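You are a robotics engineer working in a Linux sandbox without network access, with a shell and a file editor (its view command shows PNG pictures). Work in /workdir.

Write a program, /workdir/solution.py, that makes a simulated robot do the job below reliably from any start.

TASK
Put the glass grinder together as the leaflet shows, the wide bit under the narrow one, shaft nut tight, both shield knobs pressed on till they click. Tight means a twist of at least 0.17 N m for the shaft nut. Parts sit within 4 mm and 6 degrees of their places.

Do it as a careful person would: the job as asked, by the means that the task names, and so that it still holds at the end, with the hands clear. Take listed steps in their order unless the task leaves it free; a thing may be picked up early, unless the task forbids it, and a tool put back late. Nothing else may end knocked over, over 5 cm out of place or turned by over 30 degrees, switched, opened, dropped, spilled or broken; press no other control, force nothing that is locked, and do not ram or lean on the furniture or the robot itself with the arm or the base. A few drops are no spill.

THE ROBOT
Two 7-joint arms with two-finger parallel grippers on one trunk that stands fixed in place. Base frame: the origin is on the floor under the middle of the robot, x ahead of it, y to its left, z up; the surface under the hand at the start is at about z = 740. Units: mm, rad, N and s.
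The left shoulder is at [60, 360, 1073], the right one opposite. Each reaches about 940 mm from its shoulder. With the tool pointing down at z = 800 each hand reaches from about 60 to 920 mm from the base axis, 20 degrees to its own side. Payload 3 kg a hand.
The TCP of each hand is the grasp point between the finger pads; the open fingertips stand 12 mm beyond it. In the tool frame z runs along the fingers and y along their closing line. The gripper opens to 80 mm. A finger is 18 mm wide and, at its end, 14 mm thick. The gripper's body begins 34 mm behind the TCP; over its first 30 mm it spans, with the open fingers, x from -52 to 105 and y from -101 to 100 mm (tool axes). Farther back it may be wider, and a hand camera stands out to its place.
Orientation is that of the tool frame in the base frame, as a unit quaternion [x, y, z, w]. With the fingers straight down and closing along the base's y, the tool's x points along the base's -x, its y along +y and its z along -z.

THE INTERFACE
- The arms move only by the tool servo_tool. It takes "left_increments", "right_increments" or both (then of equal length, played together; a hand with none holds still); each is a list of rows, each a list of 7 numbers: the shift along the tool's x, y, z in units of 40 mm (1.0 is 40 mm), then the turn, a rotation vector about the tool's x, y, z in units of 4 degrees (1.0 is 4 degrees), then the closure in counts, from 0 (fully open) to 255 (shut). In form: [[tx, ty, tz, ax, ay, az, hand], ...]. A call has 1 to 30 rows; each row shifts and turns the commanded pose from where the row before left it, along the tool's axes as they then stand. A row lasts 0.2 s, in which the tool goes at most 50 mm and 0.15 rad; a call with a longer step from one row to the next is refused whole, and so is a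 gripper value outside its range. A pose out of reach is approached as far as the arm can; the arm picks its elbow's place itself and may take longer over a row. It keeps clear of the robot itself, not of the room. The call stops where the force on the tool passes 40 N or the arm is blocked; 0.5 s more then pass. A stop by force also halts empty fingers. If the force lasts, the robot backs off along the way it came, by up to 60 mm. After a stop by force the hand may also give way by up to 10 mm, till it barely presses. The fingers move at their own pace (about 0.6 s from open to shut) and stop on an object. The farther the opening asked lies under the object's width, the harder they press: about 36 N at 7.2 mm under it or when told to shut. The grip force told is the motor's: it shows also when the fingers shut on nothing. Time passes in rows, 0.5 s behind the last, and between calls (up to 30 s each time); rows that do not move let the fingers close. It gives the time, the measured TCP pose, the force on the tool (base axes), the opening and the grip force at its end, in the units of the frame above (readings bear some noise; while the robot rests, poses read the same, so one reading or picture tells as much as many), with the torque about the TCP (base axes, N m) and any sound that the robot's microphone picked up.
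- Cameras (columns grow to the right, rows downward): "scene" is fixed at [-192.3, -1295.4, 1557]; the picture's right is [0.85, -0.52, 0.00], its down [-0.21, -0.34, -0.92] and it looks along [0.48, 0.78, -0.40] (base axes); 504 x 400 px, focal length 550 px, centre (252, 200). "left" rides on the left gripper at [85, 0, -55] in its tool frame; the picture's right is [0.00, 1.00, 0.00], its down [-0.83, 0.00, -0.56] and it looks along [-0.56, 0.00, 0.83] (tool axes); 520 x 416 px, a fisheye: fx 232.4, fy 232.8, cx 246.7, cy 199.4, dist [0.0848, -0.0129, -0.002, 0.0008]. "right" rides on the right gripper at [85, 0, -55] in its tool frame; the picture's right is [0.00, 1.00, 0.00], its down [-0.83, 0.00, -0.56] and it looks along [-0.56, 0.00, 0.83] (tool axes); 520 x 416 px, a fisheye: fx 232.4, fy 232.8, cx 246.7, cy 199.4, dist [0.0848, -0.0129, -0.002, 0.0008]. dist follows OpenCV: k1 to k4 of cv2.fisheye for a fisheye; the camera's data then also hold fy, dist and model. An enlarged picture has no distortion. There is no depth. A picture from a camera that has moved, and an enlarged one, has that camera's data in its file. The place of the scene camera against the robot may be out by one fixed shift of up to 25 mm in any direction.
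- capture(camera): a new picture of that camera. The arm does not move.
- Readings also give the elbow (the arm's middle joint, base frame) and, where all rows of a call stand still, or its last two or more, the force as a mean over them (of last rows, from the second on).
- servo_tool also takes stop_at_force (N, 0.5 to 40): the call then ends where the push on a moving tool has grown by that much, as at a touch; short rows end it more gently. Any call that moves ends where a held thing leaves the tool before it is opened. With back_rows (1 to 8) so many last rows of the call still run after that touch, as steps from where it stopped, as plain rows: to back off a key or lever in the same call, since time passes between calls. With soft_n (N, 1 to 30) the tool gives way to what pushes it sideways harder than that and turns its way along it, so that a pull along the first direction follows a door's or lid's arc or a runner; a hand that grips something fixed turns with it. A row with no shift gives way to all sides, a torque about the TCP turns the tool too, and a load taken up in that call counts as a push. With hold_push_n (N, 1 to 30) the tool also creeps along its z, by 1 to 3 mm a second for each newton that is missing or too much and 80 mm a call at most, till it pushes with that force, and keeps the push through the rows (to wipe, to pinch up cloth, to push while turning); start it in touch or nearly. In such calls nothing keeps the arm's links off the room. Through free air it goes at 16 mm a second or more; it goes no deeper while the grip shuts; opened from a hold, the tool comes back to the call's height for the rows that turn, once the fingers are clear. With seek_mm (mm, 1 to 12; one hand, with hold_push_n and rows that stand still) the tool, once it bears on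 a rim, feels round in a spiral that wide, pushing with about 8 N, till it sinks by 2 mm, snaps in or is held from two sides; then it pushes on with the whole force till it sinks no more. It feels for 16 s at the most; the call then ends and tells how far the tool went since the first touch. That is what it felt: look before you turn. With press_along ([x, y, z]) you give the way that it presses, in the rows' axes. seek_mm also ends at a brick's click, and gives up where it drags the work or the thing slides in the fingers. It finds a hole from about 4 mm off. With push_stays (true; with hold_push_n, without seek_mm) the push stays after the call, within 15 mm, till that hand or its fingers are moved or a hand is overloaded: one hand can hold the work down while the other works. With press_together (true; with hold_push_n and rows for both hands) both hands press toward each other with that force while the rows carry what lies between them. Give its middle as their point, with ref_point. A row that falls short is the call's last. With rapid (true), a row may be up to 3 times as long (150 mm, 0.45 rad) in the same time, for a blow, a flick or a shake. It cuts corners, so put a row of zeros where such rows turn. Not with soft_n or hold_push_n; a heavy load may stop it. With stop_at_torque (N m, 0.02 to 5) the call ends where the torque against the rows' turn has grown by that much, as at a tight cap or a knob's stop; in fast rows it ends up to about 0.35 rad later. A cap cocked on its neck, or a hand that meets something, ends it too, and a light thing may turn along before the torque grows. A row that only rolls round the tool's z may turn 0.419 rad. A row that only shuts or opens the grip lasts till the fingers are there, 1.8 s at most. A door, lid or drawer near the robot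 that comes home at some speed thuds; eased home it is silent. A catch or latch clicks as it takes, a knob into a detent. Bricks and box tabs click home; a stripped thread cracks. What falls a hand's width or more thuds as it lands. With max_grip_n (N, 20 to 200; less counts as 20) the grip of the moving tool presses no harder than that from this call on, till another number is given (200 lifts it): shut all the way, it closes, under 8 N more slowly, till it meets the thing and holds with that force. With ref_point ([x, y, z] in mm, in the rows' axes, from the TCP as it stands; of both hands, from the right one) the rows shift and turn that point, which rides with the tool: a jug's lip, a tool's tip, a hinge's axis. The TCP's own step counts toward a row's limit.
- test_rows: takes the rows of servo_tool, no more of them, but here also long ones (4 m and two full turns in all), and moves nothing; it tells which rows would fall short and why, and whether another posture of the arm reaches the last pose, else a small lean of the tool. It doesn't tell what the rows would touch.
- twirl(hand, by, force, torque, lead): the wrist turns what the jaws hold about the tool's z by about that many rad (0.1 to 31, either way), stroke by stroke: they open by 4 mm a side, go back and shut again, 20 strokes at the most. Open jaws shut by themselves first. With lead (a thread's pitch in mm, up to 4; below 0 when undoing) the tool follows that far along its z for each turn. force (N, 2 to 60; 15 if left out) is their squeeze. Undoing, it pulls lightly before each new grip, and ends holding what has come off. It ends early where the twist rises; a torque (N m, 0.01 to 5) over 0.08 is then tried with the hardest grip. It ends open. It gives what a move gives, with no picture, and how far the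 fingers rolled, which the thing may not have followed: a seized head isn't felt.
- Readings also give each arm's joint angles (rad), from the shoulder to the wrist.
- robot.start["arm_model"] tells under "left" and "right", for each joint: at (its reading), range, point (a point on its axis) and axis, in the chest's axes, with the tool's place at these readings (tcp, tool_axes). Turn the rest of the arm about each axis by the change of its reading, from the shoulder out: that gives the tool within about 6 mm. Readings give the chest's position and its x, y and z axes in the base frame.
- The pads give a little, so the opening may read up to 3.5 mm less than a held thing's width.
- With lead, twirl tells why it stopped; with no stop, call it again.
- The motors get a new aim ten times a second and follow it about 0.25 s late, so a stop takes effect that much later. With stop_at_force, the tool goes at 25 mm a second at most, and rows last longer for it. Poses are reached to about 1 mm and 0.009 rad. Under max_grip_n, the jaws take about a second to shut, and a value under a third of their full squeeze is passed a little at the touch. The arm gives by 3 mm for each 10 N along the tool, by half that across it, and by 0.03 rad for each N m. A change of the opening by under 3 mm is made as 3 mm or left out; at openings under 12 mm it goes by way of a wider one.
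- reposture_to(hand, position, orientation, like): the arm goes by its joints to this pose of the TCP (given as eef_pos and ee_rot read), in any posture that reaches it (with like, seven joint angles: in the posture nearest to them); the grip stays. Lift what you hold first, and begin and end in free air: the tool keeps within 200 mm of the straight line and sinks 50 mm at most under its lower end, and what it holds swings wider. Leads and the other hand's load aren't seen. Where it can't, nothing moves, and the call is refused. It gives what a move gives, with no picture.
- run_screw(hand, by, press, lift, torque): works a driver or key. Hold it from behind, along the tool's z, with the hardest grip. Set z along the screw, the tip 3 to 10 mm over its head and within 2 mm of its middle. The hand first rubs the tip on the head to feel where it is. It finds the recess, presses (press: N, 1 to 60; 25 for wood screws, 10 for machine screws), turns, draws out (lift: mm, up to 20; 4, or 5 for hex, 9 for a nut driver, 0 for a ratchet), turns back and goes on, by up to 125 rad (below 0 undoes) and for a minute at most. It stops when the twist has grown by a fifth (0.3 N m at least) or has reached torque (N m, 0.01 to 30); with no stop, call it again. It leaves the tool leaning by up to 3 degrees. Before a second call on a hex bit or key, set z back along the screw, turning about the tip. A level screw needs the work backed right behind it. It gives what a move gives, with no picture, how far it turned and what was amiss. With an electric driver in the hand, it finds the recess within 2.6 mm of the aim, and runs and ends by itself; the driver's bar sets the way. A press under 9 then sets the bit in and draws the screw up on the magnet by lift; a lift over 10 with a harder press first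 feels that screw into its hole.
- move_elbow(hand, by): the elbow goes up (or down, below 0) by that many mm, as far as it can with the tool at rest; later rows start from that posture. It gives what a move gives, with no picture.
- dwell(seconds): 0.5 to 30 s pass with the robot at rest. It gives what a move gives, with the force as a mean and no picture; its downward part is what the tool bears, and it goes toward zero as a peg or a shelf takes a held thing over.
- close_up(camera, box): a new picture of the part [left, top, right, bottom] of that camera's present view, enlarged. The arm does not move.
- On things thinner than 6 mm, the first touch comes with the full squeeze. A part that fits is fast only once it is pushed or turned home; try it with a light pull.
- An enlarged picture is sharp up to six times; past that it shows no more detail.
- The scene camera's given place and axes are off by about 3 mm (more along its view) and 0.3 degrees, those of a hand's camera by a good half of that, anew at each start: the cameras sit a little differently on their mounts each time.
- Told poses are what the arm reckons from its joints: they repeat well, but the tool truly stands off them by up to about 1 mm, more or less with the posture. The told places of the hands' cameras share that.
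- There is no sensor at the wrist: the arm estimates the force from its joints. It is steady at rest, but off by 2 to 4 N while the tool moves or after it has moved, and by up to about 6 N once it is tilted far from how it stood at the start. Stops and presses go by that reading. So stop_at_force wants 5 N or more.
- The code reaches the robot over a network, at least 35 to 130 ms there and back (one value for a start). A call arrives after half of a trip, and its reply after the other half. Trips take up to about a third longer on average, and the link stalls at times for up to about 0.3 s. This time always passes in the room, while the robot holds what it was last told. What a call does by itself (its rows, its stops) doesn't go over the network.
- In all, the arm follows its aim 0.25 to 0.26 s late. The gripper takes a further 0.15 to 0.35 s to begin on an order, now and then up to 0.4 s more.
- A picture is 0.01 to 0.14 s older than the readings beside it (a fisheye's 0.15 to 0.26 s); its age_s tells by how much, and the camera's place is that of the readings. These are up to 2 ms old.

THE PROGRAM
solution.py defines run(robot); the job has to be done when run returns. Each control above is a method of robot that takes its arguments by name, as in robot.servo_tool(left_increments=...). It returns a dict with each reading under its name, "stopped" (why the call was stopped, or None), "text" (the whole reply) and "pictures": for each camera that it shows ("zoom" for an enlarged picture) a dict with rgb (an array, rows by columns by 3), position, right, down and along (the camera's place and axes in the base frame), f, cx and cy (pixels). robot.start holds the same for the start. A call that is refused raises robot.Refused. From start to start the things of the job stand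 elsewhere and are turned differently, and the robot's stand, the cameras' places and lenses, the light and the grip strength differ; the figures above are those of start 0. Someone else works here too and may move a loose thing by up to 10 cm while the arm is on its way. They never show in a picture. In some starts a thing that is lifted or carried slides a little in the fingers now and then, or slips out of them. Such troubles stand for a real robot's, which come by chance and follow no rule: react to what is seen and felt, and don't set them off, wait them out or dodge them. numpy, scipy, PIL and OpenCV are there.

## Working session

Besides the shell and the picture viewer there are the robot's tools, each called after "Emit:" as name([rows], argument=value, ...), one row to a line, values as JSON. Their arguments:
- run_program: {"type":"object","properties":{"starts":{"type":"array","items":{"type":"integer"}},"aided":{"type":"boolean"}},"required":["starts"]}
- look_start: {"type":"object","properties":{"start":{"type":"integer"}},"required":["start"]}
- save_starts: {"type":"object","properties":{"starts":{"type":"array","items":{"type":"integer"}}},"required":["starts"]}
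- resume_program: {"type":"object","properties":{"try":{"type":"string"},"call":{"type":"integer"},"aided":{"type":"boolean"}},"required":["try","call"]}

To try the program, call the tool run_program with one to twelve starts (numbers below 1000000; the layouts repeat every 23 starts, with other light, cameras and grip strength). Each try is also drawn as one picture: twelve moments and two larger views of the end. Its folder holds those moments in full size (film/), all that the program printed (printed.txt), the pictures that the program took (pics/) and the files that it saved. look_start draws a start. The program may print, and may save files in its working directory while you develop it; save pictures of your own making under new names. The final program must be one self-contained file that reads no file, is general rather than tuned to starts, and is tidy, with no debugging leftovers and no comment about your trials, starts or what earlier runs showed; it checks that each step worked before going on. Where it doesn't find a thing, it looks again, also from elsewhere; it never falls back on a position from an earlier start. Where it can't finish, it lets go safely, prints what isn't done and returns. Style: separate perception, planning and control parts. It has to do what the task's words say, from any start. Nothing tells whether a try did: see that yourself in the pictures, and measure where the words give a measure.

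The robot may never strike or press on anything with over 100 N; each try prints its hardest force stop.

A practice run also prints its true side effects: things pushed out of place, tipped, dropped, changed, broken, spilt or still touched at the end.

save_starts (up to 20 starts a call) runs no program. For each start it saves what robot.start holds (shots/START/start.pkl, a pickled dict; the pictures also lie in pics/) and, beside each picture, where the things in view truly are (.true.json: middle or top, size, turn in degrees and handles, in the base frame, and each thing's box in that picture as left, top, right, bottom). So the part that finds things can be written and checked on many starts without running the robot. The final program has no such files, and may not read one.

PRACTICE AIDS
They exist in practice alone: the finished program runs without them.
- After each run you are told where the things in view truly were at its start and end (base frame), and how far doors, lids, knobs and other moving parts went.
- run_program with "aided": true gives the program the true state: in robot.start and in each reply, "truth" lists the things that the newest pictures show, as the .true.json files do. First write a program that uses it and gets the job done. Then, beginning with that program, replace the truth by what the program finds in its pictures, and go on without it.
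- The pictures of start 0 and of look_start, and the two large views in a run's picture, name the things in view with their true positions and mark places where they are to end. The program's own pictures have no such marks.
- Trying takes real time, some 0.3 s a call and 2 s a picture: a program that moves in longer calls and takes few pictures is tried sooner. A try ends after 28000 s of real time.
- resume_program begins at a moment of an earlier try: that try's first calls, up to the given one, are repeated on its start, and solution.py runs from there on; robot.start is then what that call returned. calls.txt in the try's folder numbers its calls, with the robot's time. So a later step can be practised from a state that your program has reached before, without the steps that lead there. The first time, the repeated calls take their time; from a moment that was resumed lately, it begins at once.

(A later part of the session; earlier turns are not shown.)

```bash
cd /workdir; cat src/plan.py
```

```text
from space import *

# ======================================================================
# PLANNING: grasps, and routes from where a part lies to its seat
# ======================================================================

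PAD = np.array([(x, 0, z) for x in np.arange(-8.5, 9) for z in np.arange(-5.5, 12)])
PAD_WEIGHTS = np.clip((9 - np.maximum(abs(PAD[:, 0]), abs(PAD[:, 2] - 3))) / 2.5, 0, 1)
LEAST_ROOM = 1.2
HOVER = 4.0


@dataclass(eq=False)
class Grasp:
    """A pose of the hand in a part's frame."""
    kind: Kind
    pose: np.ndarray
    pinch: Pinch
    cost: float = 0.0
    is_by_tips: bool = False

    @property
    def width(self):
        return self.pinch.width

    @property
    def opening(self):
        return max(round(self.width + self.pinch.bulge) + 9, 13)

    def fits(self):
        """Does the hand, shut and open, touch the part with its pads alone?"""
        return all(clearance(hand_shape(opening), self.pose, self.kind.shape, SAME, 2.0) >= LEAST_ROOM
                   for opening in (round(self.width) + 4, self.opening))


@dataclass
class Stance:
    """An arm that holds a part somewhere, and how wide its fingers part there."""
    arm: object
    grasp: Grasp
    tool: np.ndarray
    cost: float
    opening: int

    @property
    def part(self):
        return self.tool @ inverse(self.grasp.pose)


@dataclass
class Route:
    """A pick, and what follows it: the part is placed, set down to rest, given to the other hand or dragged."""
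    cost: float
    pick: Stance
    place: Stance = None
    rest: Stance = None
    give: Stance = None
    take: Stance = None
    drag: Stance = None


def way_out(tool):
    """The way along which open fingers come to a standing part and leave it: as steep as their pads allow."""
    closing = tool[:3, 1]
    return unit(Z - closing * closing[2]) if abs(closing[2]) < 0.7 else -tool[:3, 2]


def pinch_grasps(kind, pinch):
    """The grasps on one pair of faces, priced by how much of the pads bears and how far off centre."""
    half, is_round = np.maximum(pinch.half, 0.5), pinch.half[0] == 0
    reaches, most_ticks = half + (5.5 if is_round else 4, 6), 6 if kind.can_be_set_down else 8
    ticks = [np.linspace(-reach, reach, 2 * min(math.ceil(reach / 1.5), most_ticks) + 1) for reach in reaches]
    places = np.array([(u, 0, v) for u, v in itertools.product(*ticks)])
    centre = carry(inverse(pinch.pose), kind.shape.centre)
    rows = []
    for angle in range(0, 360, 15):
        tool = turn(Y, angle) @ shift(0, 0, -3)
        touch = (places[:, None] + carry(tool, PAD))[..., ::2]
        weights = np.clip(half + 0.5 - abs(touch), 0, 1).prod(2) * PAD_WEIGHTS
        bearing = weights.sum(1)
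        middles = (touch * weights[..., None]).sum(1) / (bearing[:, None] + 1e-9)
        rows += [(moved(tool, place), *row) for place, *row in zip(places, bearing, middles - centre[::2])]
    most = max(bearing for _, bearing, _ in rows)
    for tool, bearing, lever in rows:
        if bearing > 0.3 * most:
            aside = abs(tool[0, 3] + 3 * tool[0, 2]) / 8 if is_round else 0
            cost = pinch.cost + 3 * (1 - bearing / most) ** 2 + (lever[0] / 55) ** 2 + abs(lever[1]) / 150 + aside
            yield Grasp(kind, pinch.pose @ tool, pinch, cost)
            yield Grasp(kind, pinch.pose @ tool @ ROUND_ABOUT, pinch, cost)


def tip_grasps(kind, pinch):
    """The grasps on a flat plate's edges: the fingertips are level with its top, and feel their way on from there."""
    for along, lean in itertools.product(np.linspace(-0.8, 0.8, 7) * pinch.half[1], range(-45, 46, 15)):
        tool = turn(Y, 90 + lean)
        tip = max(carry(tool, [(9 * side, 0, 12) for side in SIDES]), key=lambda corner: corner[0])
        tool = pinch.pose @ moved(tool, (-pinch.half[0], 0, along) - tip * (1, 1, lean != 0))
        for roll in (SAME, ROUND_ABOUT):
            yield Grasp(kind, tool @ roll, pinch, 2.5 + abs(lean) / 30 + (along / 55) ** 2, True)


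@functools.lru_cache(None)
def grasps_of(kind, lies_flat=False):
    """All grasps of a part that differ by more than its symmetries, the cheapest first."""
    found = {}
    for pinch in kind.pinches:
        for grasp in itertools.chain(pinch_grasps(kind, pinch), tip_grasps(kind, pinch) if lies_flat and pinch.is_thin else ()):
            twins = np.round((kind.symmetries @ grasp.pose)[:, :3].reshape(-1, 12) * 10 + 0.013).astype(int)
            found.setdefault(tuple(twins[np.lexsort(twins.T)[0]]), grasp)
    return sorted(found.values(), key=lambda grasp: grasp.cost)


class Station:
    """The ways in which an arm can hold a part that stands in one of some poses, worked out as needed.

    poses_for(pinch) gives those poses, and by how many degrees each is askew to how the part truly lies.
    """

    def __init__(self, arm, space, poses_for, grasps, among=True, least=LEAST_ROOM, shunned=(), part=None):
        self.arm, self.space, self.grasps, self.least, self.part = arm, space, grasps, least, part
        self.poses_for, self.costs, self.known = functools.lru_cache(None)(poses_for), {}, {}
        self.bounds, among = np.full(len(grasps), np.inf), np.broadcast_to(among, len(grasps))
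        for pinch in {grasp.pinch for grasp in grasps}:
            numbers = np.flatnonzero(among & [grasp.pinch is pinch for grasp in grasps])
            poses, skews = self.poses_for(pinch)
            for batch in np.array_split(numbers, len(numbers) * len(poses) // 30000 + 1) if len(numbers) else ():
                tools = poses[None] @ np.array([grasps[k].pose for k in batch])[:, None]
                costs = self._price(tools, hand_shape(grasps[batch[0]].opening), shunned) + (skews / 14) ** 2
                self.bounds[batch] = costs.min(1)
                self.costs.update((k, row.astype(np.float32)) for k, row in zip(batch, costs) if row.min() < np.inf)

    def _price(self, tools, hand, shunned):
        lowest = (tools[..., 2, :3] @ hand.corners.T).min(-1) + tools[..., 2, 3]
        costs = np.where(lowest > TABLE + self.least, reach_cost(self.arm, tools), np.inf)
        near = np.isfinite(costs)
        if near.sum() > 200:
            costs[near] += np.where(self.space.is_under(hand, tools[near]), 0, np.inf)
        for tool in shunned:
            alike = (tools[..., :3, :3] * tool[:3, :3]).sum((2, 3)) > 2.85
            costs += 2.0 * (alike & (np.linalg.norm(tools[..., :3, 3] - tool[:3, 3], axis=2) < 15))
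        return costs

    def best(self, k):
        """The cheapest stance for the k-th grasp, or None."""
        if k not in self.known:
            self.known[k] = self._work_out(k) if self.grasps[k].fits else None
        return self.known[k]

    def _work_out(self, k):
        grasp, (poses, skews), best = self.grasps[k], self.poses_for(self.grasps[k].pinch), None
        near = np.argsort(self.costs[k])[:min(16, np.isfinite(self.costs[k]).sum())]
        openings = np.minimum(grasp.opening + np.round(0.45 * skews).astype(int), 80)
        stances = [Stance(self.arm, grasp, poses[s] @ grasp.pose, self.costs[k][s], openings[s]) for s in near]
        if len(stances) < 5:
            stances = [each for each in stances if self.space.room(hand_shape(each.opening), each.tool, 2.0) >= self.least]
        if not stances:
            return None
        postures, spare = self.arm.kinematics.solve([stance.tool for stance in stances])
        costs = [stance.cost for stance in stances] + joint_cost(spare) + 0.1 * abs(postures[:, 6] - self.arm.joints[6])
        for s in np.argsort(costs):
            if costs[s] < (best.cost - 0.1 if best else np.inf) and self.space.link_room(self.arm, postures[s]) > 5:
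                stances[s].cost = float(costs[s] + self._squeeze(stances[s]))
                best = stances[s] if stances[s].cost < (best.cost if best else np.inf) else best
        return best

    def _squeeze(self, stance):
        """A price for how narrowly the hand gets to a stance and shuts there; infinite if it does not."""
        grasp, tool, hand, least = stance.grasp, stance.tool, hand_shape(stance.opening), self.least
        room = self.space.room(hand, tool, 7.0, least)
        if room < least or self.part and clearance(hand, tool, *self.part, 3.0) < 2.0:
            return np.inf
        above = 14.0
        for rise in (50, 30, 12):
            above = above if above < least else self.space.room(hand, withdrawn(self.arm, tool, way_out(tool) * rise), above, least)
        if above < least or self.space.room(hand_shape(round(grasp.width) - 3 * grasp.kind.is_soft), tool, 1.0) < least - 1.2:
            return np.inf
        return (1 - room / 7) ** 2 + 2 * (1 - above / 14) ** 2


def exactly(poses):
    """For a station: the same poses whatever the pinch, and none of them askew."""
    return lambda pinch: (poses, np.zeros(len(poses)))


def roughly(thing):
    """For a station: the poses into which the closing fingers can swing or tip a thing."""
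    def poses_for(pinch):
        angles = (0, -8, 8, -16, 16, -26, 26)
        pairs = itertools.product(angles[:1] if pinch.is_thin else angles, angles)
        pairs = [pair for pair in pairs if length(pair) < (28 if thing.kind.can_be_set_down else 17)]
        true = thing.pose @ thing.kind.symmetries
        poses = true[:, None] @ np.array([pinch.about(turn(X, a) @ turn(Z, b)) for a, b in pairs])
        tips = abs((poses - true[:, None])[..., 2, :3] @ pinch.pose[:3, 1])
        return poses[tips < 0.3], np.tile([length(pair) for pair in pairs], (len(true), 1))[tips < 0.3]
    return poses_for


def dropping(kind, lie, spot):
    """For a station: the poses at a spot out of which a thing, let go, settles between the fingers in a given way."""
    def poses_for(pinch):
        poses, skews = [], []
        for twin in kind.symmetries[::len(kind.symmetries) // len(kind.twins) // 2 if kind.is_round else 1]:
            level = carry(lie @ twin, kind.shape.corners) @ np.array([np.cross(Z, (lie @ twin @ pinch.pose)[:3, 1]), Z]).T
            steady = math.degrees(math.atan2(*np.ptp(level, axis=0))) / 2
            for tilt, yaw in itertools.product((0, -steady / 2, steady / 2, -steady, steady), range(0, 360, 20)):
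                poses.append(kind.resting(turn(Z, yaw) @ lie @ twin @ pinch.about(turn(Y, tilt)), *spot))
                skews.append(16 * abs(tilt) / (steady + 1e-9))
        return np.array(poses), np.array(skews)
    return poses_for


class Held:
    """Stands in for a station where the part is in a hand already."""

    def __init__(self, arm):
        self.arm, self.bounds = arm, np.zeros(1)
        self.grasps = [Grasp(arm.load.kind, inverse(arm.hold), arm.grasp.pinch)]
        self.grasps[0].fits = True

    def best(self, k):
        return Stance(self.arm, self.grasps[k], self.arm.pose, 0.0, self.grasps[k].opening)


def best_carry(start, end, limit=np.inf):
    """The cheapest grasp that serves at two stations: its cost and both stances, or None."""
    own = np.array([grasp.cost for grasp in start.grasps])
    bounds, best, found = own + start.bounds + end.bounds, None, 0
    for k in np.argsort(bounds):
        if bounds[k] >= limit or found == 25:
            break
        place = end.best(k)
        pick = place and own[k] + place.cost + start.bounds[k] < limit and start.best(k)
        if pick:
            found += 1
            if own[k] + pick.cost + place.cost < limit:
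                limit = own[k] + pick.cost + place.cost
                best = (limit, pick, place)
    return best


def best_pick(station, limit=np.inf):
    """The cheapest stance at a station, or None."""
    found = best_carry(station, station, 2 * limit)
    return found and found[1]


def spread_out(station):
    """A station's cheapest stances, one for each turn and neighbourhood of the grasp."""
    chosen, costs = {}, [grasp.cost for grasp in station.grasps] + station.bounds
    for k in np.argsort(costs)[:np.isfinite(costs).sum()]:
        pose = station.grasps[k].pose
        key = (*np.round(pose[:3, :3].ravel(), 2), *np.round((pose[:3, 3] + 3 * pose[:3, 2]) / 11))
        if len(chosen) < 250 and key not in chosen and station.best(k):
            chosen[key] = station.best(k)
    return list(chosen.values())


def find_meeting(giver, taker, giving, taking, space):
    """Where two hands can both hold a part, given their grasps: the cost and the part's pose, or None."""
    wrists = [carry(grasp.pose, (0, 0, -200)) for grasp in (giving, taking)]
    middle = (giving.pose[:3, 3] + taking.pose[:3, 3]) / 2
    across = unit(wrists[0] - wrists[1]) * giver.side
    ahead = unit(np.cross(across, np.cross(middle - sum(wrists) / 2, across)))
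    own = inverse(frame(np.stack([np.cross(across, ahead), across, ahead], 1), middle))
    parts = np.array([shift(x, 0, z) @ turn(Z, yaw) @ turn(Y, 180 - pitch) @ own for (x, z), yaw, pitch
                      in itertools.product(((500, 980), (600, 1060)), (0, -25, 25), (-15, 10, 35, 60))])
    costs, postures = np.zeros(len(parts)), []
    for arm, grasp in ((giver, giving), (taker, taking)):
        joints, spare = arm.kinematics.solve(parts @ grasp.pose)
        costs += joint_cost(spare - 0.1) + 0.2 * reach_cost(arm, parts @ grasp.pose)
        postures.append(joints)
    for k in np.argsort(costs)[:np.isfinite(costs).sum()]:
        hands = [(hand_shape(grasp.opening), parts[k] @ grasp.pose) for grasp in (giving, taking)]
        other = Space(arm_bodies(giver, hands[0][1], postures[0][k], giving.opening))
        if (all(space.room(*body, 30) >= 30 for body in (*hands, (giving.kind.shape, parts[k])))
                and other.link_room(taker, postures[1][k]) > 25):
            return costs[k], parts[k]
    return None


def hands_are_apart(giving, taking):
    """Can one hand come to a part, and the other leave it, along their fingers?"""
    return all(clearance(hand_shape(giving.opening), giving.pose @ shift(0, 0, -a),
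                         hand_shape(taking.opening), taking.pose @ shift(0, 0, -b), 9.0) > 8.0
               for a, b in ((0, 0), (0, 25), (25, 0), (0, 60), (60, 0)))


def best_handover(start, end, space):
    """The cheapest route on which one hand picks a part and the other takes it from there, or None."""
    picks = spread_out(start)
    places = picks and spread_out(end)
    if not places:
        return None
    twins = start.grasps[0].kind.symmetries
    giving = np.array([stance.grasp.pose for stance in picks])[:, None, None]
    taking = (twins[None] @ np.array([stance.grasp.pose for stance in places])[:, None])[None]
    own = [np.array([stance.grasp.cost + stance.cost for stance in stances]) for stances in (picks, places)]
    apart = [np.linalg.norm((giving @ (0, 0, depth, 1) - taking @ (0, 0, depth, 1)), axis=-1) for depth in (3, -50, -200)]
    costs = own[0][:, None, None] + own[1][:, None] + 2 * np.maximum(0, 1 - apart[2] / 330)
    costs = np.where((apart[0] > 27) & (apart[1] > 75) & (apart[2] > 250), costs, np.inf)
    for flat_index in np.argsort(costs, axis=None)[:min(6000, np.isfinite(costs).sum())]:
        i, j, s = np.unravel_index(flat_index, costs.shape)
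        first, second = picks[i].grasp, replace(places[j].grasp, pose=taking[0, j, s])
        meeting = hands_are_apart(first, second) and find_meeting(start.arm, end.arm, first, second, space)
        if meeting:
            give, take = (Stance(arm, grasp, meeting[1] @ grasp.pose, 0.0, grasp.opening)
                          for arm, grasp in ((start.arm, first), (end.arm, second)))
            return Route(costs[i, j, s] + meeting[0] + 2.0, picks[i], give=give, take=take)
    return None


def find_free_spot(arms, space):
    """A bare place on the table that both hands reach."""
    spots = np.array([(x, y, TABLE + 8) for x in range(380, 720, 15) for y in range(-220, 221, 15)], float)
    space = space.above_table()
    room = np.min([space.distance(spots + Z * rise, 160.0) - rise / 3 for rise in (0, 60, 120)], axis=0)
    far = np.max([np.linalg.norm(spots[:, :2] - arm.kinematics.shoulder[:2], axis=1) for arm in arms], axis=0)
    return spots[np.argmax(np.minimum(room, 110) - np.maximum(far - 700, 0) - far / 20)] - Z * 8


def seat_station(arm, space, step, seat, grasps, among=True, least=LEAST_ROOM):
    if step.screwed:
        among = among & np.array([abs(grasp.pose[2, 2]) > 0.995 and length(grasp.pose[:2, 3]) < 2 for grasp in grasps])
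    return Station(arm, space, exactly(seat @ step.kind.symmetries), grasps, among, least)


def plan_regrip(arms, step, seat, space):
    """The stance in which a hand can hold a part all the way down to its seat, or None."""
    for least, arm in itertools.product((LEAST_ROOM, 0.0), arms):
        stance = best_pick(seat_station(arm, space, step, seat, grasps_of(step.kind), least=least))
        if stance:
            return stance
    return None


def touches_of(thing):
    """Poses in which the parted fingertips hover over a flat thing, priced by how far off its middle."""
    lie = thing.kind.lie_of(thing.pose)
    low, high = np.sort(carry(lie, np.array(thing.kind.shape.boxes[0])), axis=0)
    pinch, touches = Pinch(SAME, 16, (0, 0)), []
    places = itertools.product(*np.linspace(low + 12, high - 12, 5).T[:2], [high[2] + HOVER])
    for place, yaw, lean in itertools.product(places, range(0, 360, 15), (0, -20, -35, -46)):
        tool = tool_pose(place, yaw, lean) @ shift(9, 0, -12)
        tips = carry(tool, [(-9, 24 * side, 12) for side in SIDES])[:, :2]
        if (tips > low[:2]).all() and (tips < high[:2]).all():
            touches.append(Grasp(thing.kind, inverse(lie) @ tool, pinch, length((place - (low + high) / 2)[:2]) / 60))
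    return touches


def best_drag(arms, thing, space, goal):
    """The cheapest route on which a hand's fingertips draw a flat thing toward a goal, or None."""
    home, shape, touches = unit((goal - thing.centre) * (1, 1, 0)), thing.kind.shape, touches_of(thing)
    space = space.above_table()
    least, ends = min(8.0, space.room(shape, thing.pose, 8.0) - 1), []
    for swing in range(-80, 81, 10):
        poses = (moved(thing.pose, carry(turn(Z, swing), home) * far) for far in range(10, 151, 10))
        ends += list(itertools.takewhile(lambda pose: space.room(shape, pose, 8.0) >= least, poses))[2:]
    starts = [Station(arm, space, exactly(thing.pose[None]), touches) for arm in arms]
    for end in sorted(ends, key=lambda pose: length(carry(pose, shape.centre) - goal))[:60:4]:
        found = [found for start in starts if (found := best_carry(
            start, Station(start.arm, space, exactly(end[None]), touches, start.bounds < np.inf)))]
        for cost, first, last in sorted(found, key=lambda found: found[0]):
            if space.lets_pass(hand_shape(first.opening), straight(first.tool, last.tool, 15.0), LEAST_ROOM):
                return Route(cost + 20, first, drag=last)
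    return None


def best_rest(start, thing, space, spot, limit):
    """The cheapest route that sets a thing down at a spot, more upright than it was or else nearer; or None."""
    kind, best = thing.kind, None
    tilt = min(angle_between((thing.pose @ twin)[:3, 2], Z) for twin in kind.twins)
    most = tilt - 20 if length((thing.centre - spot)[:2]) < 60 else tilt + 20 if kind.can_be_set_down else np.inf
    for lie in kind.lies if kind.can_be_set_down else kind.lies[1:2]:
        its_tilt = min(angle_between((lie @ twin)[:3, 2], Z) for twin in kind.twins)
        detour = 2.0 + its_tilt / 15
        if (its_tilt < most or start.arm.load) and detour + start.bounds.min() < limit:
            end = Station(start.arm, space, dropping(kind, lie, spot), start.grasps, start.bounds < np.inf)
            found = best_carry(start, end, limit - detour)
            if found:
                limit = found[0] + detour
                best = Route(limit, found[1], rest=found[2])
    return best


def best_route(arms, starts, thing, step, seat, space, spot):
    """The cheapest route from some stations to a thing's seat or toward it, or None; without a step, to the spot."""
    kind, best = thing.kind, Route(np.inf, None)
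    is_held = starts[0].arm.load is thing
    for start in starts if step else ():
        end = seat_station(start.arm, space, step, seat, start.grasps, start.bounds < np.inf, -0.5 if is_held else LEAST_ROOM)
        found = best_carry(start, end, best.cost)
        best = Route(found[0], found[1], place=found[2]) if found else best
    for start in starts if best.cost >= (np.inf if is_held else 6.0) else ():
        if kind.can_be_set_down:
            best = best_rest(start, thing, space, spot, best.cost) or best
        elif step and (is_held or not kind.bears):
            route = best_handover(start, seat_station(arms[start.arm is arms[0]], space, step, seat, grasps_of(kind)), space)
            best = route if route and route.cost < best.cost else best
    for start in starts if not best.pick and kind in (FENCE, POST, NARROW_GUARD) else ():
        best = best_rest(start, thing, space, spot, best.cost) or best
    return best if best.pick else None


def standing(arms, thing, space, shunned=()):
    """Each arm's station for a thing just as it stands."""
    return [Station(arm, space, exactly(thing.pose @ thing.kind.symmetries), grasps_of(thing.kind, thing.is_flat_guard), shunned=shunned)
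            for arm in arms]


def askew(arm, thing, space, among=True, shunned=()):
    """The station for a thing that the fingers may swing or tip a little as they shut."""
    return Station(arm, space, roughly(thing), grasps_of(thing.kind, thing.is_flat_guard), among, shunned=shunned, part=thing.body)


def plan_route(arms, thing, step, seat, space, spot, shunned):
    """How to bring a thing, held or not, to its seat or nearer to it; None if no hand can do that."""
    held = [Held(arm) for arm in arms if arm.load is thing]
    route = best_route(arms, held or standing(arms, thing, space, shunned), thing, step, seat, space, spot)
    if held or route and route.pick.cost < 4:
        return route
    if thing.kind.bears:
        shoulder = min((arm.kinematics.shoulder for arm in arms), key=lambda shoulder: length(shoulder - thing.centre))
        return route or best_drag(arms, thing, space, shoulder)
    starts = [askew(arm, thing, space, shunned=shunned) for arm in arms]
    route = best_route(arms, starts, thing, step, seat, space, spot) or route
    if not route and thing.kind is NARROW_GUARD and thing.is_flat_guard:
        return best_drag(arms, thing, space, spot)
    return route


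def displaced(things, way):
    return [(thing.kind.shape, moved(thing.pose, way)) for thing in things]


def plan_slide(arms, group, way, bodies):
    """By which of its things, and in what stance, a hand can take a group and slide it some way; or None."""
    for handle in (thing for thing in group if thing.kind in HANDLES[group[0].kind]):
        if handle.kind.wobble > 1 and abs(unit(way) @ handle.pose[:3, 1]) < 0.97:
            continue
        rest = [thing for thing in group if thing is not handle]
        starts, ends = (standing(arms, Thing(handle.kind, moved(handle.pose, offset)), Space(bodies + displaced(rest, offset)))
                        for offset in (0 * way, way))
        found = [found for pair in zip(starts, ends) if (found := best_carry(*pair))]
        for _, stance, _ in sorted(found, key=lambda found: found[0]):
            if Space(bodies).lets_pass(hand_shape(stance.opening), straight(stance.tool, moved(stance.tool, way), 15.0), 3.0):
                return handle, stance
    return None


def free_slides(group, direction, small, firm):
    """The ways in one direction by which a group can be slid, each with the small things that it would run into."""
    least, in_the_way = min(firm.room(*member.body, 6.0) for member in group) - 1, set()
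    for far in range(15, 226, 15):
        there = Space(displaced(group, direction * far))
        if min(firm.room(*body, 6.0) for body in there.bodies) < least:
            break
        in_the_way |= {other for other in small if other not in group and there.room(*other.body, 3.0) < 3}
        if far >= 30:
            yield direction * far, list(in_the_way)


def plan_room(arms, thing, groups, scene):
    """The least slide of a neighbouring group after which a hand can pick a thing, or None.

    It returns the group, the way, and the small things that have to be taken out of that way first.
    """
    small, options = [other for other in scene.things if other.kind.can_be_set_down and other is not thing], []
    unhindered = [askew(arm, thing, Space(scene.fixtures)) for arm in arms]
    likely = [station.bounds + [grasp.cost for grasp in station.grasps] < 6 for station in unhindered]

    def helps(group, way, in_the_way):
        space = Space(scene.fixtures + scene.bodies(thing, *group, *in_the_way) + displaced(group, way - 12 * unit(way)))
        return any(best_pick(askew(arm, thing, space, among), 7.5) for arm, among in zip(arms, likely))

    for group in groups:
        if clearance(*thing.body, *group[0].body, 150.0) < 150 and helps(group, -1000 * Z, small):
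            firm = Space(scene.fixtures + scene.bodies(*small, *group)).above_table()
            for direction in carry(turn(Z, heading(group[0].pose[:3, 0]) - 9), ring(20)):
                slides = list(free_slides(group, direction, small, firm))
                options += [(group, *slide) for slide in slides] if slides and helps(group, *slides[-1]) else []
    for group, way, in_the_way in sorted(options, key=lambda option: length(option[1]) + 80 * len(option[2])):
        if helps(group, way, in_the_way) and plan_slide(arms, group, way, scene.fixtures + scene.bodies(*group, *in_the_way)):
            return group, way, in_the_way
    return None
```

```bash
cd /workdir; cat src/space.py src/control.py src/kin.py
```

```text
from kin import *

# ======================================================================
# PLANNING: free space, paths and viewpoints
# ======================================================================

LINK_RADIUS = 60.0
LINK = Shape(15.0).turned([(0, -50), (LINK_RADIUS, -50), (LINK_RADIUS, 50), (0, 50)], weight=0)
FULL_STRETCH = 712.0
CRUISING = 50.0


def parking_pose(arm):
    return tool_pose((390, 530 * arm.side, 1100))


def arm_bodies(arm, tool, joints, opening):
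    return [(hand_shape(round(opening)), tool)] + [(LINK, shift(*ball)) for ball in arm.kinematics.links(joints)]


class Space:
    """Tells how much room a body or an arm has among obstacles."""

    def __init__(self, bodies):
        self.bodies = list(bodies)
        self.middles, self.halves = np.stack([shape.extent(pose) for shape, pose in self.bodies], 1)

    def above_table(self):
        return Space(itertools.compress(self.bodies, self.middles[:, 2] > TABLE))

    def nearby(self, middle, half, margin):
        """The obstacles that may lie within a margin of an upright box, the nearest first."""
        gaps = (abs(self.middles - middle) - self.halves - half).max(1)
        return [self.bodies[k] for k in np.argsort(gaps)[:(gaps < margin).sum()]]

    def room(self, shape, pose, cap, least=-np.inf):
        """The gap to the nearest obstacle, up to cap; it gives up once that is under least."""
        for body in self.nearby(*shape.extent(pose), cap):
            cap = clearance(shape, pose, *body, cap)
            if cap < least:
                break
        return cap

    def lets_pass(self, shape, poses, margin):
        return all(self.room(shape, pose, margin, margin) >= margin for pose in poses)

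    def distance(self, points, cap):
        bodies = self.nearby((points.max(0) + points.min(0)) / 2, np.ptp(points, axis=0) / 2, cap)
        distances = (shape.distance(carry(inverse(pose), points), cap) for shape, pose in bodies)
        return functools.reduce(np.minimum, distances, np.full(len(points), cap))

    def heights(self):
        return height_map(self.bodies)

    def is_under(self, shape, poses):
        """A quick, rough test for many poses of a body: do the obstacles stay below it?"""
        left = np.arange(len(poses))
        for stride in (97, 23, 5):
            points, kept = shape.skin[::stride].T, [left[:0]]
            for batch in np.array_split(left, len(left) * points.size // 300000 + 1):
                x, y, z = (poses[batch, :3, :3] @ points + poses[batch, :3, 3:]).swapaxes(0, 1)
                kept.append(batch[(self.heights.take(map_cells(x, y), mode="clip") < z).all(1)])
            left = np.concatenate(kept)
        return np.isin(np.arange(len(poses)), left)

    def link_room(self, arm, joints):
        return self.distance(arm.kinematics.links(joints), 2 * LINK_RADIUS).min() - LINK_RADIUS


def reach_cost(arm, tools):
    """A first price for poses of the hand by their lean, a low camera and the arm's stretch; infinite out of reach."""
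    lean = np.degrees(np.arccos(np.clip(-tools[..., 2, 2], -1, 1)))
    stretch = arm.kinematics.stretch(tools)
    cost = (lean / 45) ** 2 + 2.5 * np.minimum(tools[..., 2, 0], 0) ** 2 + np.maximum(0, (stretch - FULL_STRETCH + 50) / 50) ** 2
    return np.where((stretch < FULL_STRETCH) & (lean < 100), cost, np.inf)


def joint_cost(spare):
    return np.where(spare > 0.12, 2 * np.maximum(0, 1 - spare / 0.6) ** 2, np.inf)


def withdrawn(arm, pose, offset):
    """A pose of the hand shifted, and drawn toward the shoulder where that would take it out of reach."""
    most = max(FULL_STRETCH - 12, arm.kinematics.stretch(pose))
    inward = unit((arm.kinematics.shoulder - pose[:3, 3]) * (1, 1, 0))
    pose = moved(pose, offset)
    return moved(pose, inward * max(0.0, 1.1 * (arm.kinematics.stretch(pose) - most)))


def climb(arm, pose, height):
    """Poses from a given one up to a height."""
    rise = max(height - pose[2, 3], 0.5)
    return [withdrawn(arm, pose, Z * part) for part in np.linspace(0, rise, math.ceil((rise - 1) / 20) + 1)]


def find_path(arm, target, space):
    """A way for a hand and its load: the legs of poses up and across, and the one down to the target; or None."""
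    start = arm.pose
    shapes = [(hand_shape(round(arm.opening)), SAME)] + ([(arm.load.kind.shape, arm.hold)] if arm.load else [])
    corners = np.vstack([carry(own, shape.corners) for shape, own in shapes])

    def is_free(poses, margin, at_ends=np.inf):
        for pose in poses[len(poses) // 2::-1] + poses[len(poses) // 2 + 1:]:
            least = min(margin, at_ends + min(length((pose - end)[:2, 3]) for end in (start, target)) / 6)
            if any(space.room(shape, pose @ own, least, least) < least for shape, own in shapes):
                return False
        return True

    def is_high(poses):
        return all(carry(pose, corners)[:, 2].min() > TABLE + CRUISING for pose in poses)

    def is_in_reach(poses):
        postures, spare = arm.kinematics.track(arm.joints, poses)
        return spare > 0.03 and all(space.link_room(arm, joints) > 0 for joints in postures[1::2])

    if arm.kinematics.solve([target])[1][0] < 0:
        return None
    is_short = gap(start, target)[0] < 40 and gap(start, target)[1] < 15
    lowest = min(start[2, 3], target[2, 3])
    middle = np.array([520.0, 250.0 * arm.side, 1050.0])
    detours = [[]] + [[tool_pose(middle, yaw * arm.side)] for yaw in (-60, -130, 10)]
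    for at_ends, detour, rise in [*itertools.product([22], detours, (0, 25, 55, 90, 130, 180, 240, 310)),
                                  *itertools.product([4], detours, (180, 130, 90, 240, 55, 25, 0))]:
        up, down = climb(arm, start, lowest + rise), climb(arm, target, lowest + rise)[::-1]
        stops, up, down = [up[-1], *detour, down[0]], up[1:], down[1:]
        for long_ways in itertools.product((False, True), repeat=len(stops) - 1):
            across = [sweep(a, b, long_way) for a, b, long_way in zip(stops, stops[1:], long_ways)]
            way = sum(across, [])
            if ((is_free(way, 2) if is_short else is_high(way) and is_free(stops[:1] + way, 22, at_ends))
                    and is_free(up[1:] + down[:-1], 0) and is_in_reach(up[1::2] + way + down[::-2][::-1])):
                return [up, *across], down
    return None


def edge_on(pose, centre):
    """Eyes round a point that lie in the plane of a pose's x and z."""
    return list(centre + 200 * ring(8)[:, :2] @ pose[:3, [0, 2]].T)


def find_viewpoint(arms, centre, radius, space, blockers, earlier):
    """An arm and a pose from which its camera sees a ball well, and from another side than the earlier eyes."""
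    probes = centre + np.vstack([ring(6) * radius * 0.5, Z * 0])
    options = []
    for arm in arms:
        for farther, lean, yaw in itertools.product((1.0, 1.4, 2.0), (-22, 0, 18), range(0, 360, 20)):
            tool = tool_pose((0, 0, 0), yaw, lean)
            camera = tool @ arm.camera.mount
            eye = centre - camera[:3, 2] * (165 + 1.1 * radius) * farther
            tool = moved(tool, eye - camera[:3, 3])
            alike = sum(max(0.0, 1 - angle_between(eye - centre, other - centre) / 55) ** 2 for other in earlier)
            distance, angle = gap(arm.pose, tool)
            cost = reach_cost(arm, tool) + 1.5 * (farther - 1) + 8 * alike + distance / 700 + angle / 300
            options.append((float(cost), arm, tool, eye))
    best = (np.inf, None, None)
    for cost, arm, tool, eye in sorted(options, key=lambda option: option[0]):
        if cost >= best[0]:
            break
        hidden = np.zeros(len(probes), bool)
        for shape, pose in blockers:
            hidden |= shape.hides(carry(inverse(pose), probes), carry(inverse(pose), eye))
        cost += 8 * hidden.mean()
        if cost >= best[0] or space.room(hand_shape(round(arm.opening)), tool, 28, 27) < 27:
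            continue
        (joints,), (spare,) = arm.kinematics.solve([tool])
        cost += joint_cost(spare)
        if cost < best[0] and space.link_room(arm, joints) > 15:
            best = (cost, arm, tool)
    return best[1:]
from plan import *

# ======================================================================
# CONTROL: one arm
# ======================================================================

WIDEST = 80.1
MOST_ROWS = 30
SQUASH = 8.0


class Mishap(Exception):
    """Something did not go as planned; the step is to be tried anew."""


class Link:
    """The robot's interface, its newest readings, and how many clicks it has heard."""

    def __init__(self, robot):
        self.robot, self.readings = robot, dict(robot.start)
        self.is_settled, self.clicks = True, 0

    def call(self, name, **arguments):
        try:
            reply = getattr(self.robot, name)(**arguments)
        except self.robot.Refused as refusal:
            raise Mishap(f"{name} was refused: {refusal}")
        self.readings.update(reply)
        self.is_settled = name in ("dwell", "close_up")
        self.clicks += bool(re.search("heard:.*(click|snap)", reply["text"]))
        return reply

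    def settle(self):
        if not self.is_settled:
            self.call("dwell", seconds=0.5)


def eased(start, leg):
    """The same way from a start pose, begun and ended gently."""
    poses, rows = [start, *leg], np.arange(len(leg) + 2)
    speeds = np.minimum(np.minimum(rows + 1, len(rows) - rows), 3)
    marks = np.cumsum(speeds) / speeds.sum() * len(leg) - 1e-9
    return [between(poses[int(mark)], poses[int(mark) + 1], mark % 1) for mark in marks]


class Arm:
    """An arm with its hand and its camera.

    load is the thing it holds, hold that thing's pose in the tool's frame; on_loss is told when the load is gone.
    """

    def __init__(self, link, name, side, on_loss):
        self.link, self.name, self.side, self.on_loss = link, name, side, on_loss
        self.kinematics = Kinematics(link.readings, name)
        self.camera = Camera(link.readings["pictures"][name])
        self.closure = 0.0
        self.load = self.hold = self.grasp = None

    def reading(self, name):
        return np.array(self.link.readings[f"{self.name}_{name}"], float)

    @property
    def pose(self):
        return frame(Rotation.from_quat(self.reading("ee_rot")).as_matrix(), self.reading("eef_pos"))

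    @property
    def joints(self):
        return self.reading("joint angles")

    @property
    def opening(self):
        return float(self.reading("grip_width"))

    def bearing(self, pose):
        """The hand's pose that gives its load a pose."""
        return pose @ inverse(self.hold)

    def act(self, name, **arguments):
        reply = self.link.call(name, **arguments)
        if self.load:
            self.load.pose = self.pose @ self.hold
            if "left the tool" in str(reply["stopped"]):
                self.link.settle()
                self.check_grip()
                raise Mishap(f"the {self.load.kind.name} has slipped")
        return reply

    def servo(self, poses, **options):
        """One row to each pose."""
        rows, last = [], self.pose
        for pose in poses:
            step, last = inverse(last) @ pose, pose
            rows.append([*map(float, step[:3, 3] / 40), *map(float, np.degrees(rotvec(step[:3, :3])) / 4), self.closure])
        return self.act("servo_tool", **{f"{self.name}_increments": rows}, **options)

    def unwind(self):
        """Brings an elbow that has strayed back over the shoulder; the hand stays where it is."""
        (upright,), (spare,) = self.kinematics.solve([self.pose])
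        strayed, pose = self.joints, self.pose
        count = math.floor(abs(strayed[2]) / 0.3) if spare > 0.1 else 0
        for joints in np.linspace(strayed, upright, count + 1)[1:]:
            with contextlib.suppress(Mishap):
                self.act("reposture_to", hand=self.name, position=pose[:3, 3].tolist(), like=joints.tolist(),
                         orientation=Rotation.from_matrix(pose[:3, :3]).as_quat().tolist())

    def follow(self, legs):
        """Goes along legs of poses through free air."""
        calls, last = [[]], self.pose
        for leg in legs:
            if not leg or len(leg) == 1 and max(gap(last, leg[0])) < 0.05:
                continue
            for part in np.array_split(leg, math.ceil(len(leg) / (MOST_ROWS - 2))):
                poses, last = eased(last, part), part[-1]
                calls += [[]] if len(calls[-1]) + len(poses) > MOST_ROWS else []
                calls[-1] += poses
        for poses in filter(None, calls):
            stopped = self.servo(poses)["stopped"]
            if not stopped and 6 < gap(self.pose, poses[-1])[0] < 30:
                stopped = self.servo(straight(self.pose, poses[-1], 10.0))["stopped"]
            distance, angle = gap(self.pose, poses[-1])
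            if stopped or distance > 12 or angle > 5:
                raise Mishap(f"the {self.name} arm did not get through: {stopped or 'out of reach'}")

    def slide(self, target, step=20.0):
        self.follow([straight(self.pose, target, step)])

    def aim(self, target):
        """Goes to a pose close by, and works off what the joints' friction leaves."""
        self.slide(target, 8.0)
        for _ in range(3):
            self.link.settle()
            distance, angle = gap(self.pose, target)
            if distance < 0.45 and angle < 0.35:
                break
            self.servo([between(self.pose, target, 0.6)])

    def feel(self, target, force, step):
        """Goes straight to a target in rows of step mm unless something resists; tells whether it did."""
        poses = straight(self.pose, target, step, 2.0)
        for first in range(0, len(poses), MOST_ROWS):
            if self.servo(poses[first:first + MOST_ROWS], stop_at_force=force)["stopped"]:
                return True
        return False

    def press(self, force, poses, **options):
        """Pushes straight down with a force while it goes through some poses."""
        self.servo(poses, hold_push_n=force, press_along=(-self.pose[2, :3]).tolist(), **options)

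    def set_opening(self, opening):
        self.closure = float(np.clip(255 * (1 - opening / WIDEST), 0, 255))
        if self.servo([self.pose])["stopped"]:
            self.servo([self.pose])

    def grip(self, thing, grasp, hold):
        """Shuts the fingers on a thing, which then has the given pose in the tool's frame."""
        self.set_opening(max(grasp.width - thing.kind.squeeze, 0))
        self.load, self.grasp, self.hold = thing, grasp, hold
        self.check_grip()

    def check_grip(self):
        """Makes sure by feel that the load is in the fingers; a slack grip on a soft one is tightened first."""
        thing = self.load
        if thing.kind.is_soft and self.reading("finger_force") < 1.0 and self.opening > self.grasp.width - SQUASH + 3.5:
            self.set_opening(self.opening - 3.2)
        if self.reading("finger_force") < 1.0 or not -SQUASH < self.opening - self.grasp.width < 2.0 or self.opening < 0.4:
            self.release()
            self.on_loss(thing)
            raise Mishap(f"the {thing.kind.name} is not in the fingers")

    def release(self):
        self.load = None
        self.set_opening(self.grasp.opening)

    def picture(self, box):
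        self.link.settle()
        picture = self.link.call("close_up", camera=self.name, box=box)["pictures"]["zoom"]
        return View(picture, self.reading("eef_pos"), self.opening, self.camera)

    def calibrate(self):
        """Finds the camera's true place on the tool from pictures of the pads."""
        shifts = []
        for opening in (70, 50, 30):
            self.set_opening(opening)
            shifts.append(camera_shift(self.views(carry(self.pose, pads_shapes(opening)[0].corners))[0]))
        self.camera.mount = moved(self.camera.mount, np.median(shifts, axis=0))
        self.set_opening(60)

    def views(self, points):
        """Enlarged pictures that show some points."""
        self.link.settle()
        return [self.picture(box) for box in self.camera.boxes(self.pose, points)]
from survey import *

# ======================================================================
# PLANNING: kinematics
# ======================================================================

DOWNWARD = turn(Y, 180)


def tool_pose(position, yaw=0.0, lean=0.0):
    """A hand over a point; its camera looks toward yaw, and lean tips the fingers that way."""
    return shift(*position) @ turn(Z, yaw) @ turn(Y, -lean) @ DOWNWARD


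def lean_and_yaw(pose):
    """Splits a hand's orientation into a lean from straight down (rotation vector) and a yaw."""
    axis = np.cross(-Z, pose[:3, 2])
    lean = unit(axis) * math.radians(angle_between(-Z, pose[:3, 2]))
    upright = cv2.Rodrigues(-lean)[0] @ pose[:3, :3]
    return lean, heading(-upright[:, 0])


class Kinematics:
    """One arm's joints, for many poses at a time."""

    def __init__(self, start, hand):
        model = start["arm_model"][hand]
        chest = frame(Rotation.from_matrix(np.transpose(start["chest axes"])).as_matrix(), start["chest position"])
        self.at = np.array(model["at"])
        self.low, self.high = np.transpose(model["range"])
        self.points = carry(chest, model["point"])
        self.axes = unit(np.array(model["axis"]) @ chest[:3, :3].T)
        self.tool = chest @ frame(Rotation.from_matrix(np.transpose(model["tool_axes"])).as_matrix(), model["tcp"])
        self.skew = np.array([np.cross(np.eye(3), axis) for axis in self.axes])
        self.shoulder = self.points[0]
        self.mirror = float(np.sign(self.axes[0, 2]))
        wrist = carry(inverse(self.tool), self.points[5])
        self.wrist_depth, self.wrist_offset = -wrist[2], length(wrist[:2])

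    def forward(self, joints):
        """Tool poses, joint points and joint axes."""
        count = len(joints)
        rotation, origin = np.tile(np.eye(3), (count, 1, 1)), np.zeros((count, 3))
        points, axes = np.zeros((2, count, 7, 3))
        angles = (joints - self.at)[:, :, None, None]
        steps = np.eye(3) + np.sin(angles) * self.skew + (1 - np.cos(angles)) * (self.skew @ self.skew)
        for k in range(7):
            points[:, k] = rotation @ self.points[k] + origin
            axes[:, k] = rotation @ self.axes[k]
            rotation = rotation @ steps[:, k]
            origin = points[:, k] - rotation @ self.points[k]
        poses = np.tile(np.eye(4), (count, 1, 1))
        poses[:, :3, :3] = rotation @ self.tool[:3, :3]
        poses[:, :3, 3] = rotation @ self.tool[:3, 3] + origin
        return poses, points, axes

    def _converge(self, targets, joints, rounds, pull):
        """Damped least squares; pull draws the elbow toward the plane above the shoulder."""
        lever = 300.0
        for _ in range(rounds):
            poses, points, axes = self.forward(joints)
            error = np.hstack([(targets[:, :3, 3] - poses[:, :3, 3]) / lever,
                               rotvec(targets[:, :3, :3] @ poses[:, :3, :3].transpose(0, 2, 1))])
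            jacobian = np.concatenate([np.cross(axes, poses[:, None, :3, 3] - points) / lever, axes], 2)
            wish = np.zeros_like(joints)
            wish[:, 2] = -pull * joints[:, 2]
            rest = error - np.einsum("nji,nj->ni", jacobian, wish)
            square = jacobian.transpose(0, 2, 1) @ jacobian + 2e-3 * np.eye(6)
            step = wish + (jacobian @ np.linalg.solve(square, rest[:, :, None]))[:, :, 0]
            joints = joints + step / np.maximum(1, np.abs(step).max(1, keepdims=True) / 0.35)
            joints[:, :6] = np.clip(joints[:, :6], self.low[:6], self.high[:6])
            joints[:, 3] = np.maximum(joints[:, 3], 0.56)
        return joints, np.linalg.norm(error, axis=1) * lever

    def stretch(self, tools):
        """How far from the shoulder the wrist has to be at least for each pose."""
        way = tools[..., :3, 3] - self.wrist_depth * tools[..., :3, 2] - self.shoulder
        along = (way * tools[..., :3, 2]).sum(-1)
        return np.hypot(along, np.sqrt(np.maximum((way ** 2).sum(-1) - along ** 2, 0)) - self.wrist_offset)

    def links(self, joints):
        """The middles of balls that fill the forearm and the wrist."""
        _, (points,), (axes,) = self.forward(np.array([joints], float))
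        elbow, wrist, bulge = points[3], points[5], 68 * axes[5]
        return np.array([*np.linspace(elbow, wrist, 5), wrist + bulge, wrist - bulge, points[6]])

    def spare(self, joints):
        """How far the joints are from their ends and from a stretched elbow (rad)."""
        room = np.minimum(joints - self.low, self.high - joints)
        return np.minimum(room.min(-1), 1.5 * (joints[..., 3] - 0.56))

    def solve(self, targets):
        """Elbow-up postures for the poses, and the room that each leaves (negative: out of reach)."""
        targets = np.asarray(targets)
        way = targets[:, :3, 3] - self.shoulder
        bearing = np.arctan2(way[:, 1], way[:, 0])
        yaws = np.radians([lean_and_yaw(pose)[1] for pose in targets])
        joints = np.tile([0.0, 0.35, 0.0, 1.8, 0.0, 1.0, 0.0], (len(targets), 1))
        joints[:, 0], joints[:, 6] = self.mirror * bearing, self.mirror * (bearing - yaws)
        joints, _ = self._converge(targets, joints, 14, 0.5)
        joints, error = self._converge(targets, joints, 8, 0.0)
        middle = (self.low[6] + self.high[6]) / 2
        joints[:, 6] = (joints[:, 6] - middle + math.pi) % (2 * math.pi) - math.pi + middle
        return joints, np.where(error < 1.0, self.spare(joints), -error / 100)

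    def track(self, joints, path):
        """The postures along a path of close poses, from a given posture, and the least room on it."""
        postures, room = [], np.inf
        joints = np.array([joints], float)
        for pose in path:
            joints, error = self._converge(pose[None], joints, 4, 0.0)
            postures.append(joints[0])
            room = min(room, self.spare(joints[0]) if error[0] < 4 else -1.0)
            if room < 0:
                break
        return np.array(postures), room


def straight(a, b, step=40.0, swing=7.0):
    """Poses from a (left out) to b, at most step mm and swing degrees apart."""
    distance, angle = gap(a, b)
    count = max(1, math.ceil(distance / step), math.ceil(angle / swing))
    return [between(a, b, (k + 1) / count) for k in range(count)]


def sweep(a, b, long_way, step=40.0, swing=7.0):
    """Like straight, but the hand's lean and its yaw change apart, the yaw the short or the long way round."""
    (lean_a, yaw_a), (lean_b, yaw_b) = lean_and_yaw(a), lean_and_yaw(b)
    change = (yaw_b - yaw_a + 180) % 360 - 180
    if long_way:
        change -= math.copysign(360, change)
    angle = abs(change) + math.degrees(length(lean_b - lean_a))
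    count = max(1, math.ceil(gap(a, b)[0] / step), math.ceil(angle / swing))
    path = []
    for share in (np.arange(count) + 1) / count:
        lean = cv2.Rodrigues(lean_a + share * (lean_b - lean_a))[0]
        rotation = lean @ (turn(Z, yaw_a + share * change) @ DOWNWARD)[:3, :3]
        path.append(frame(rotation, a[:3, 3] + share * (b[:3, 3] - a[:3, 3])))
    return path
```

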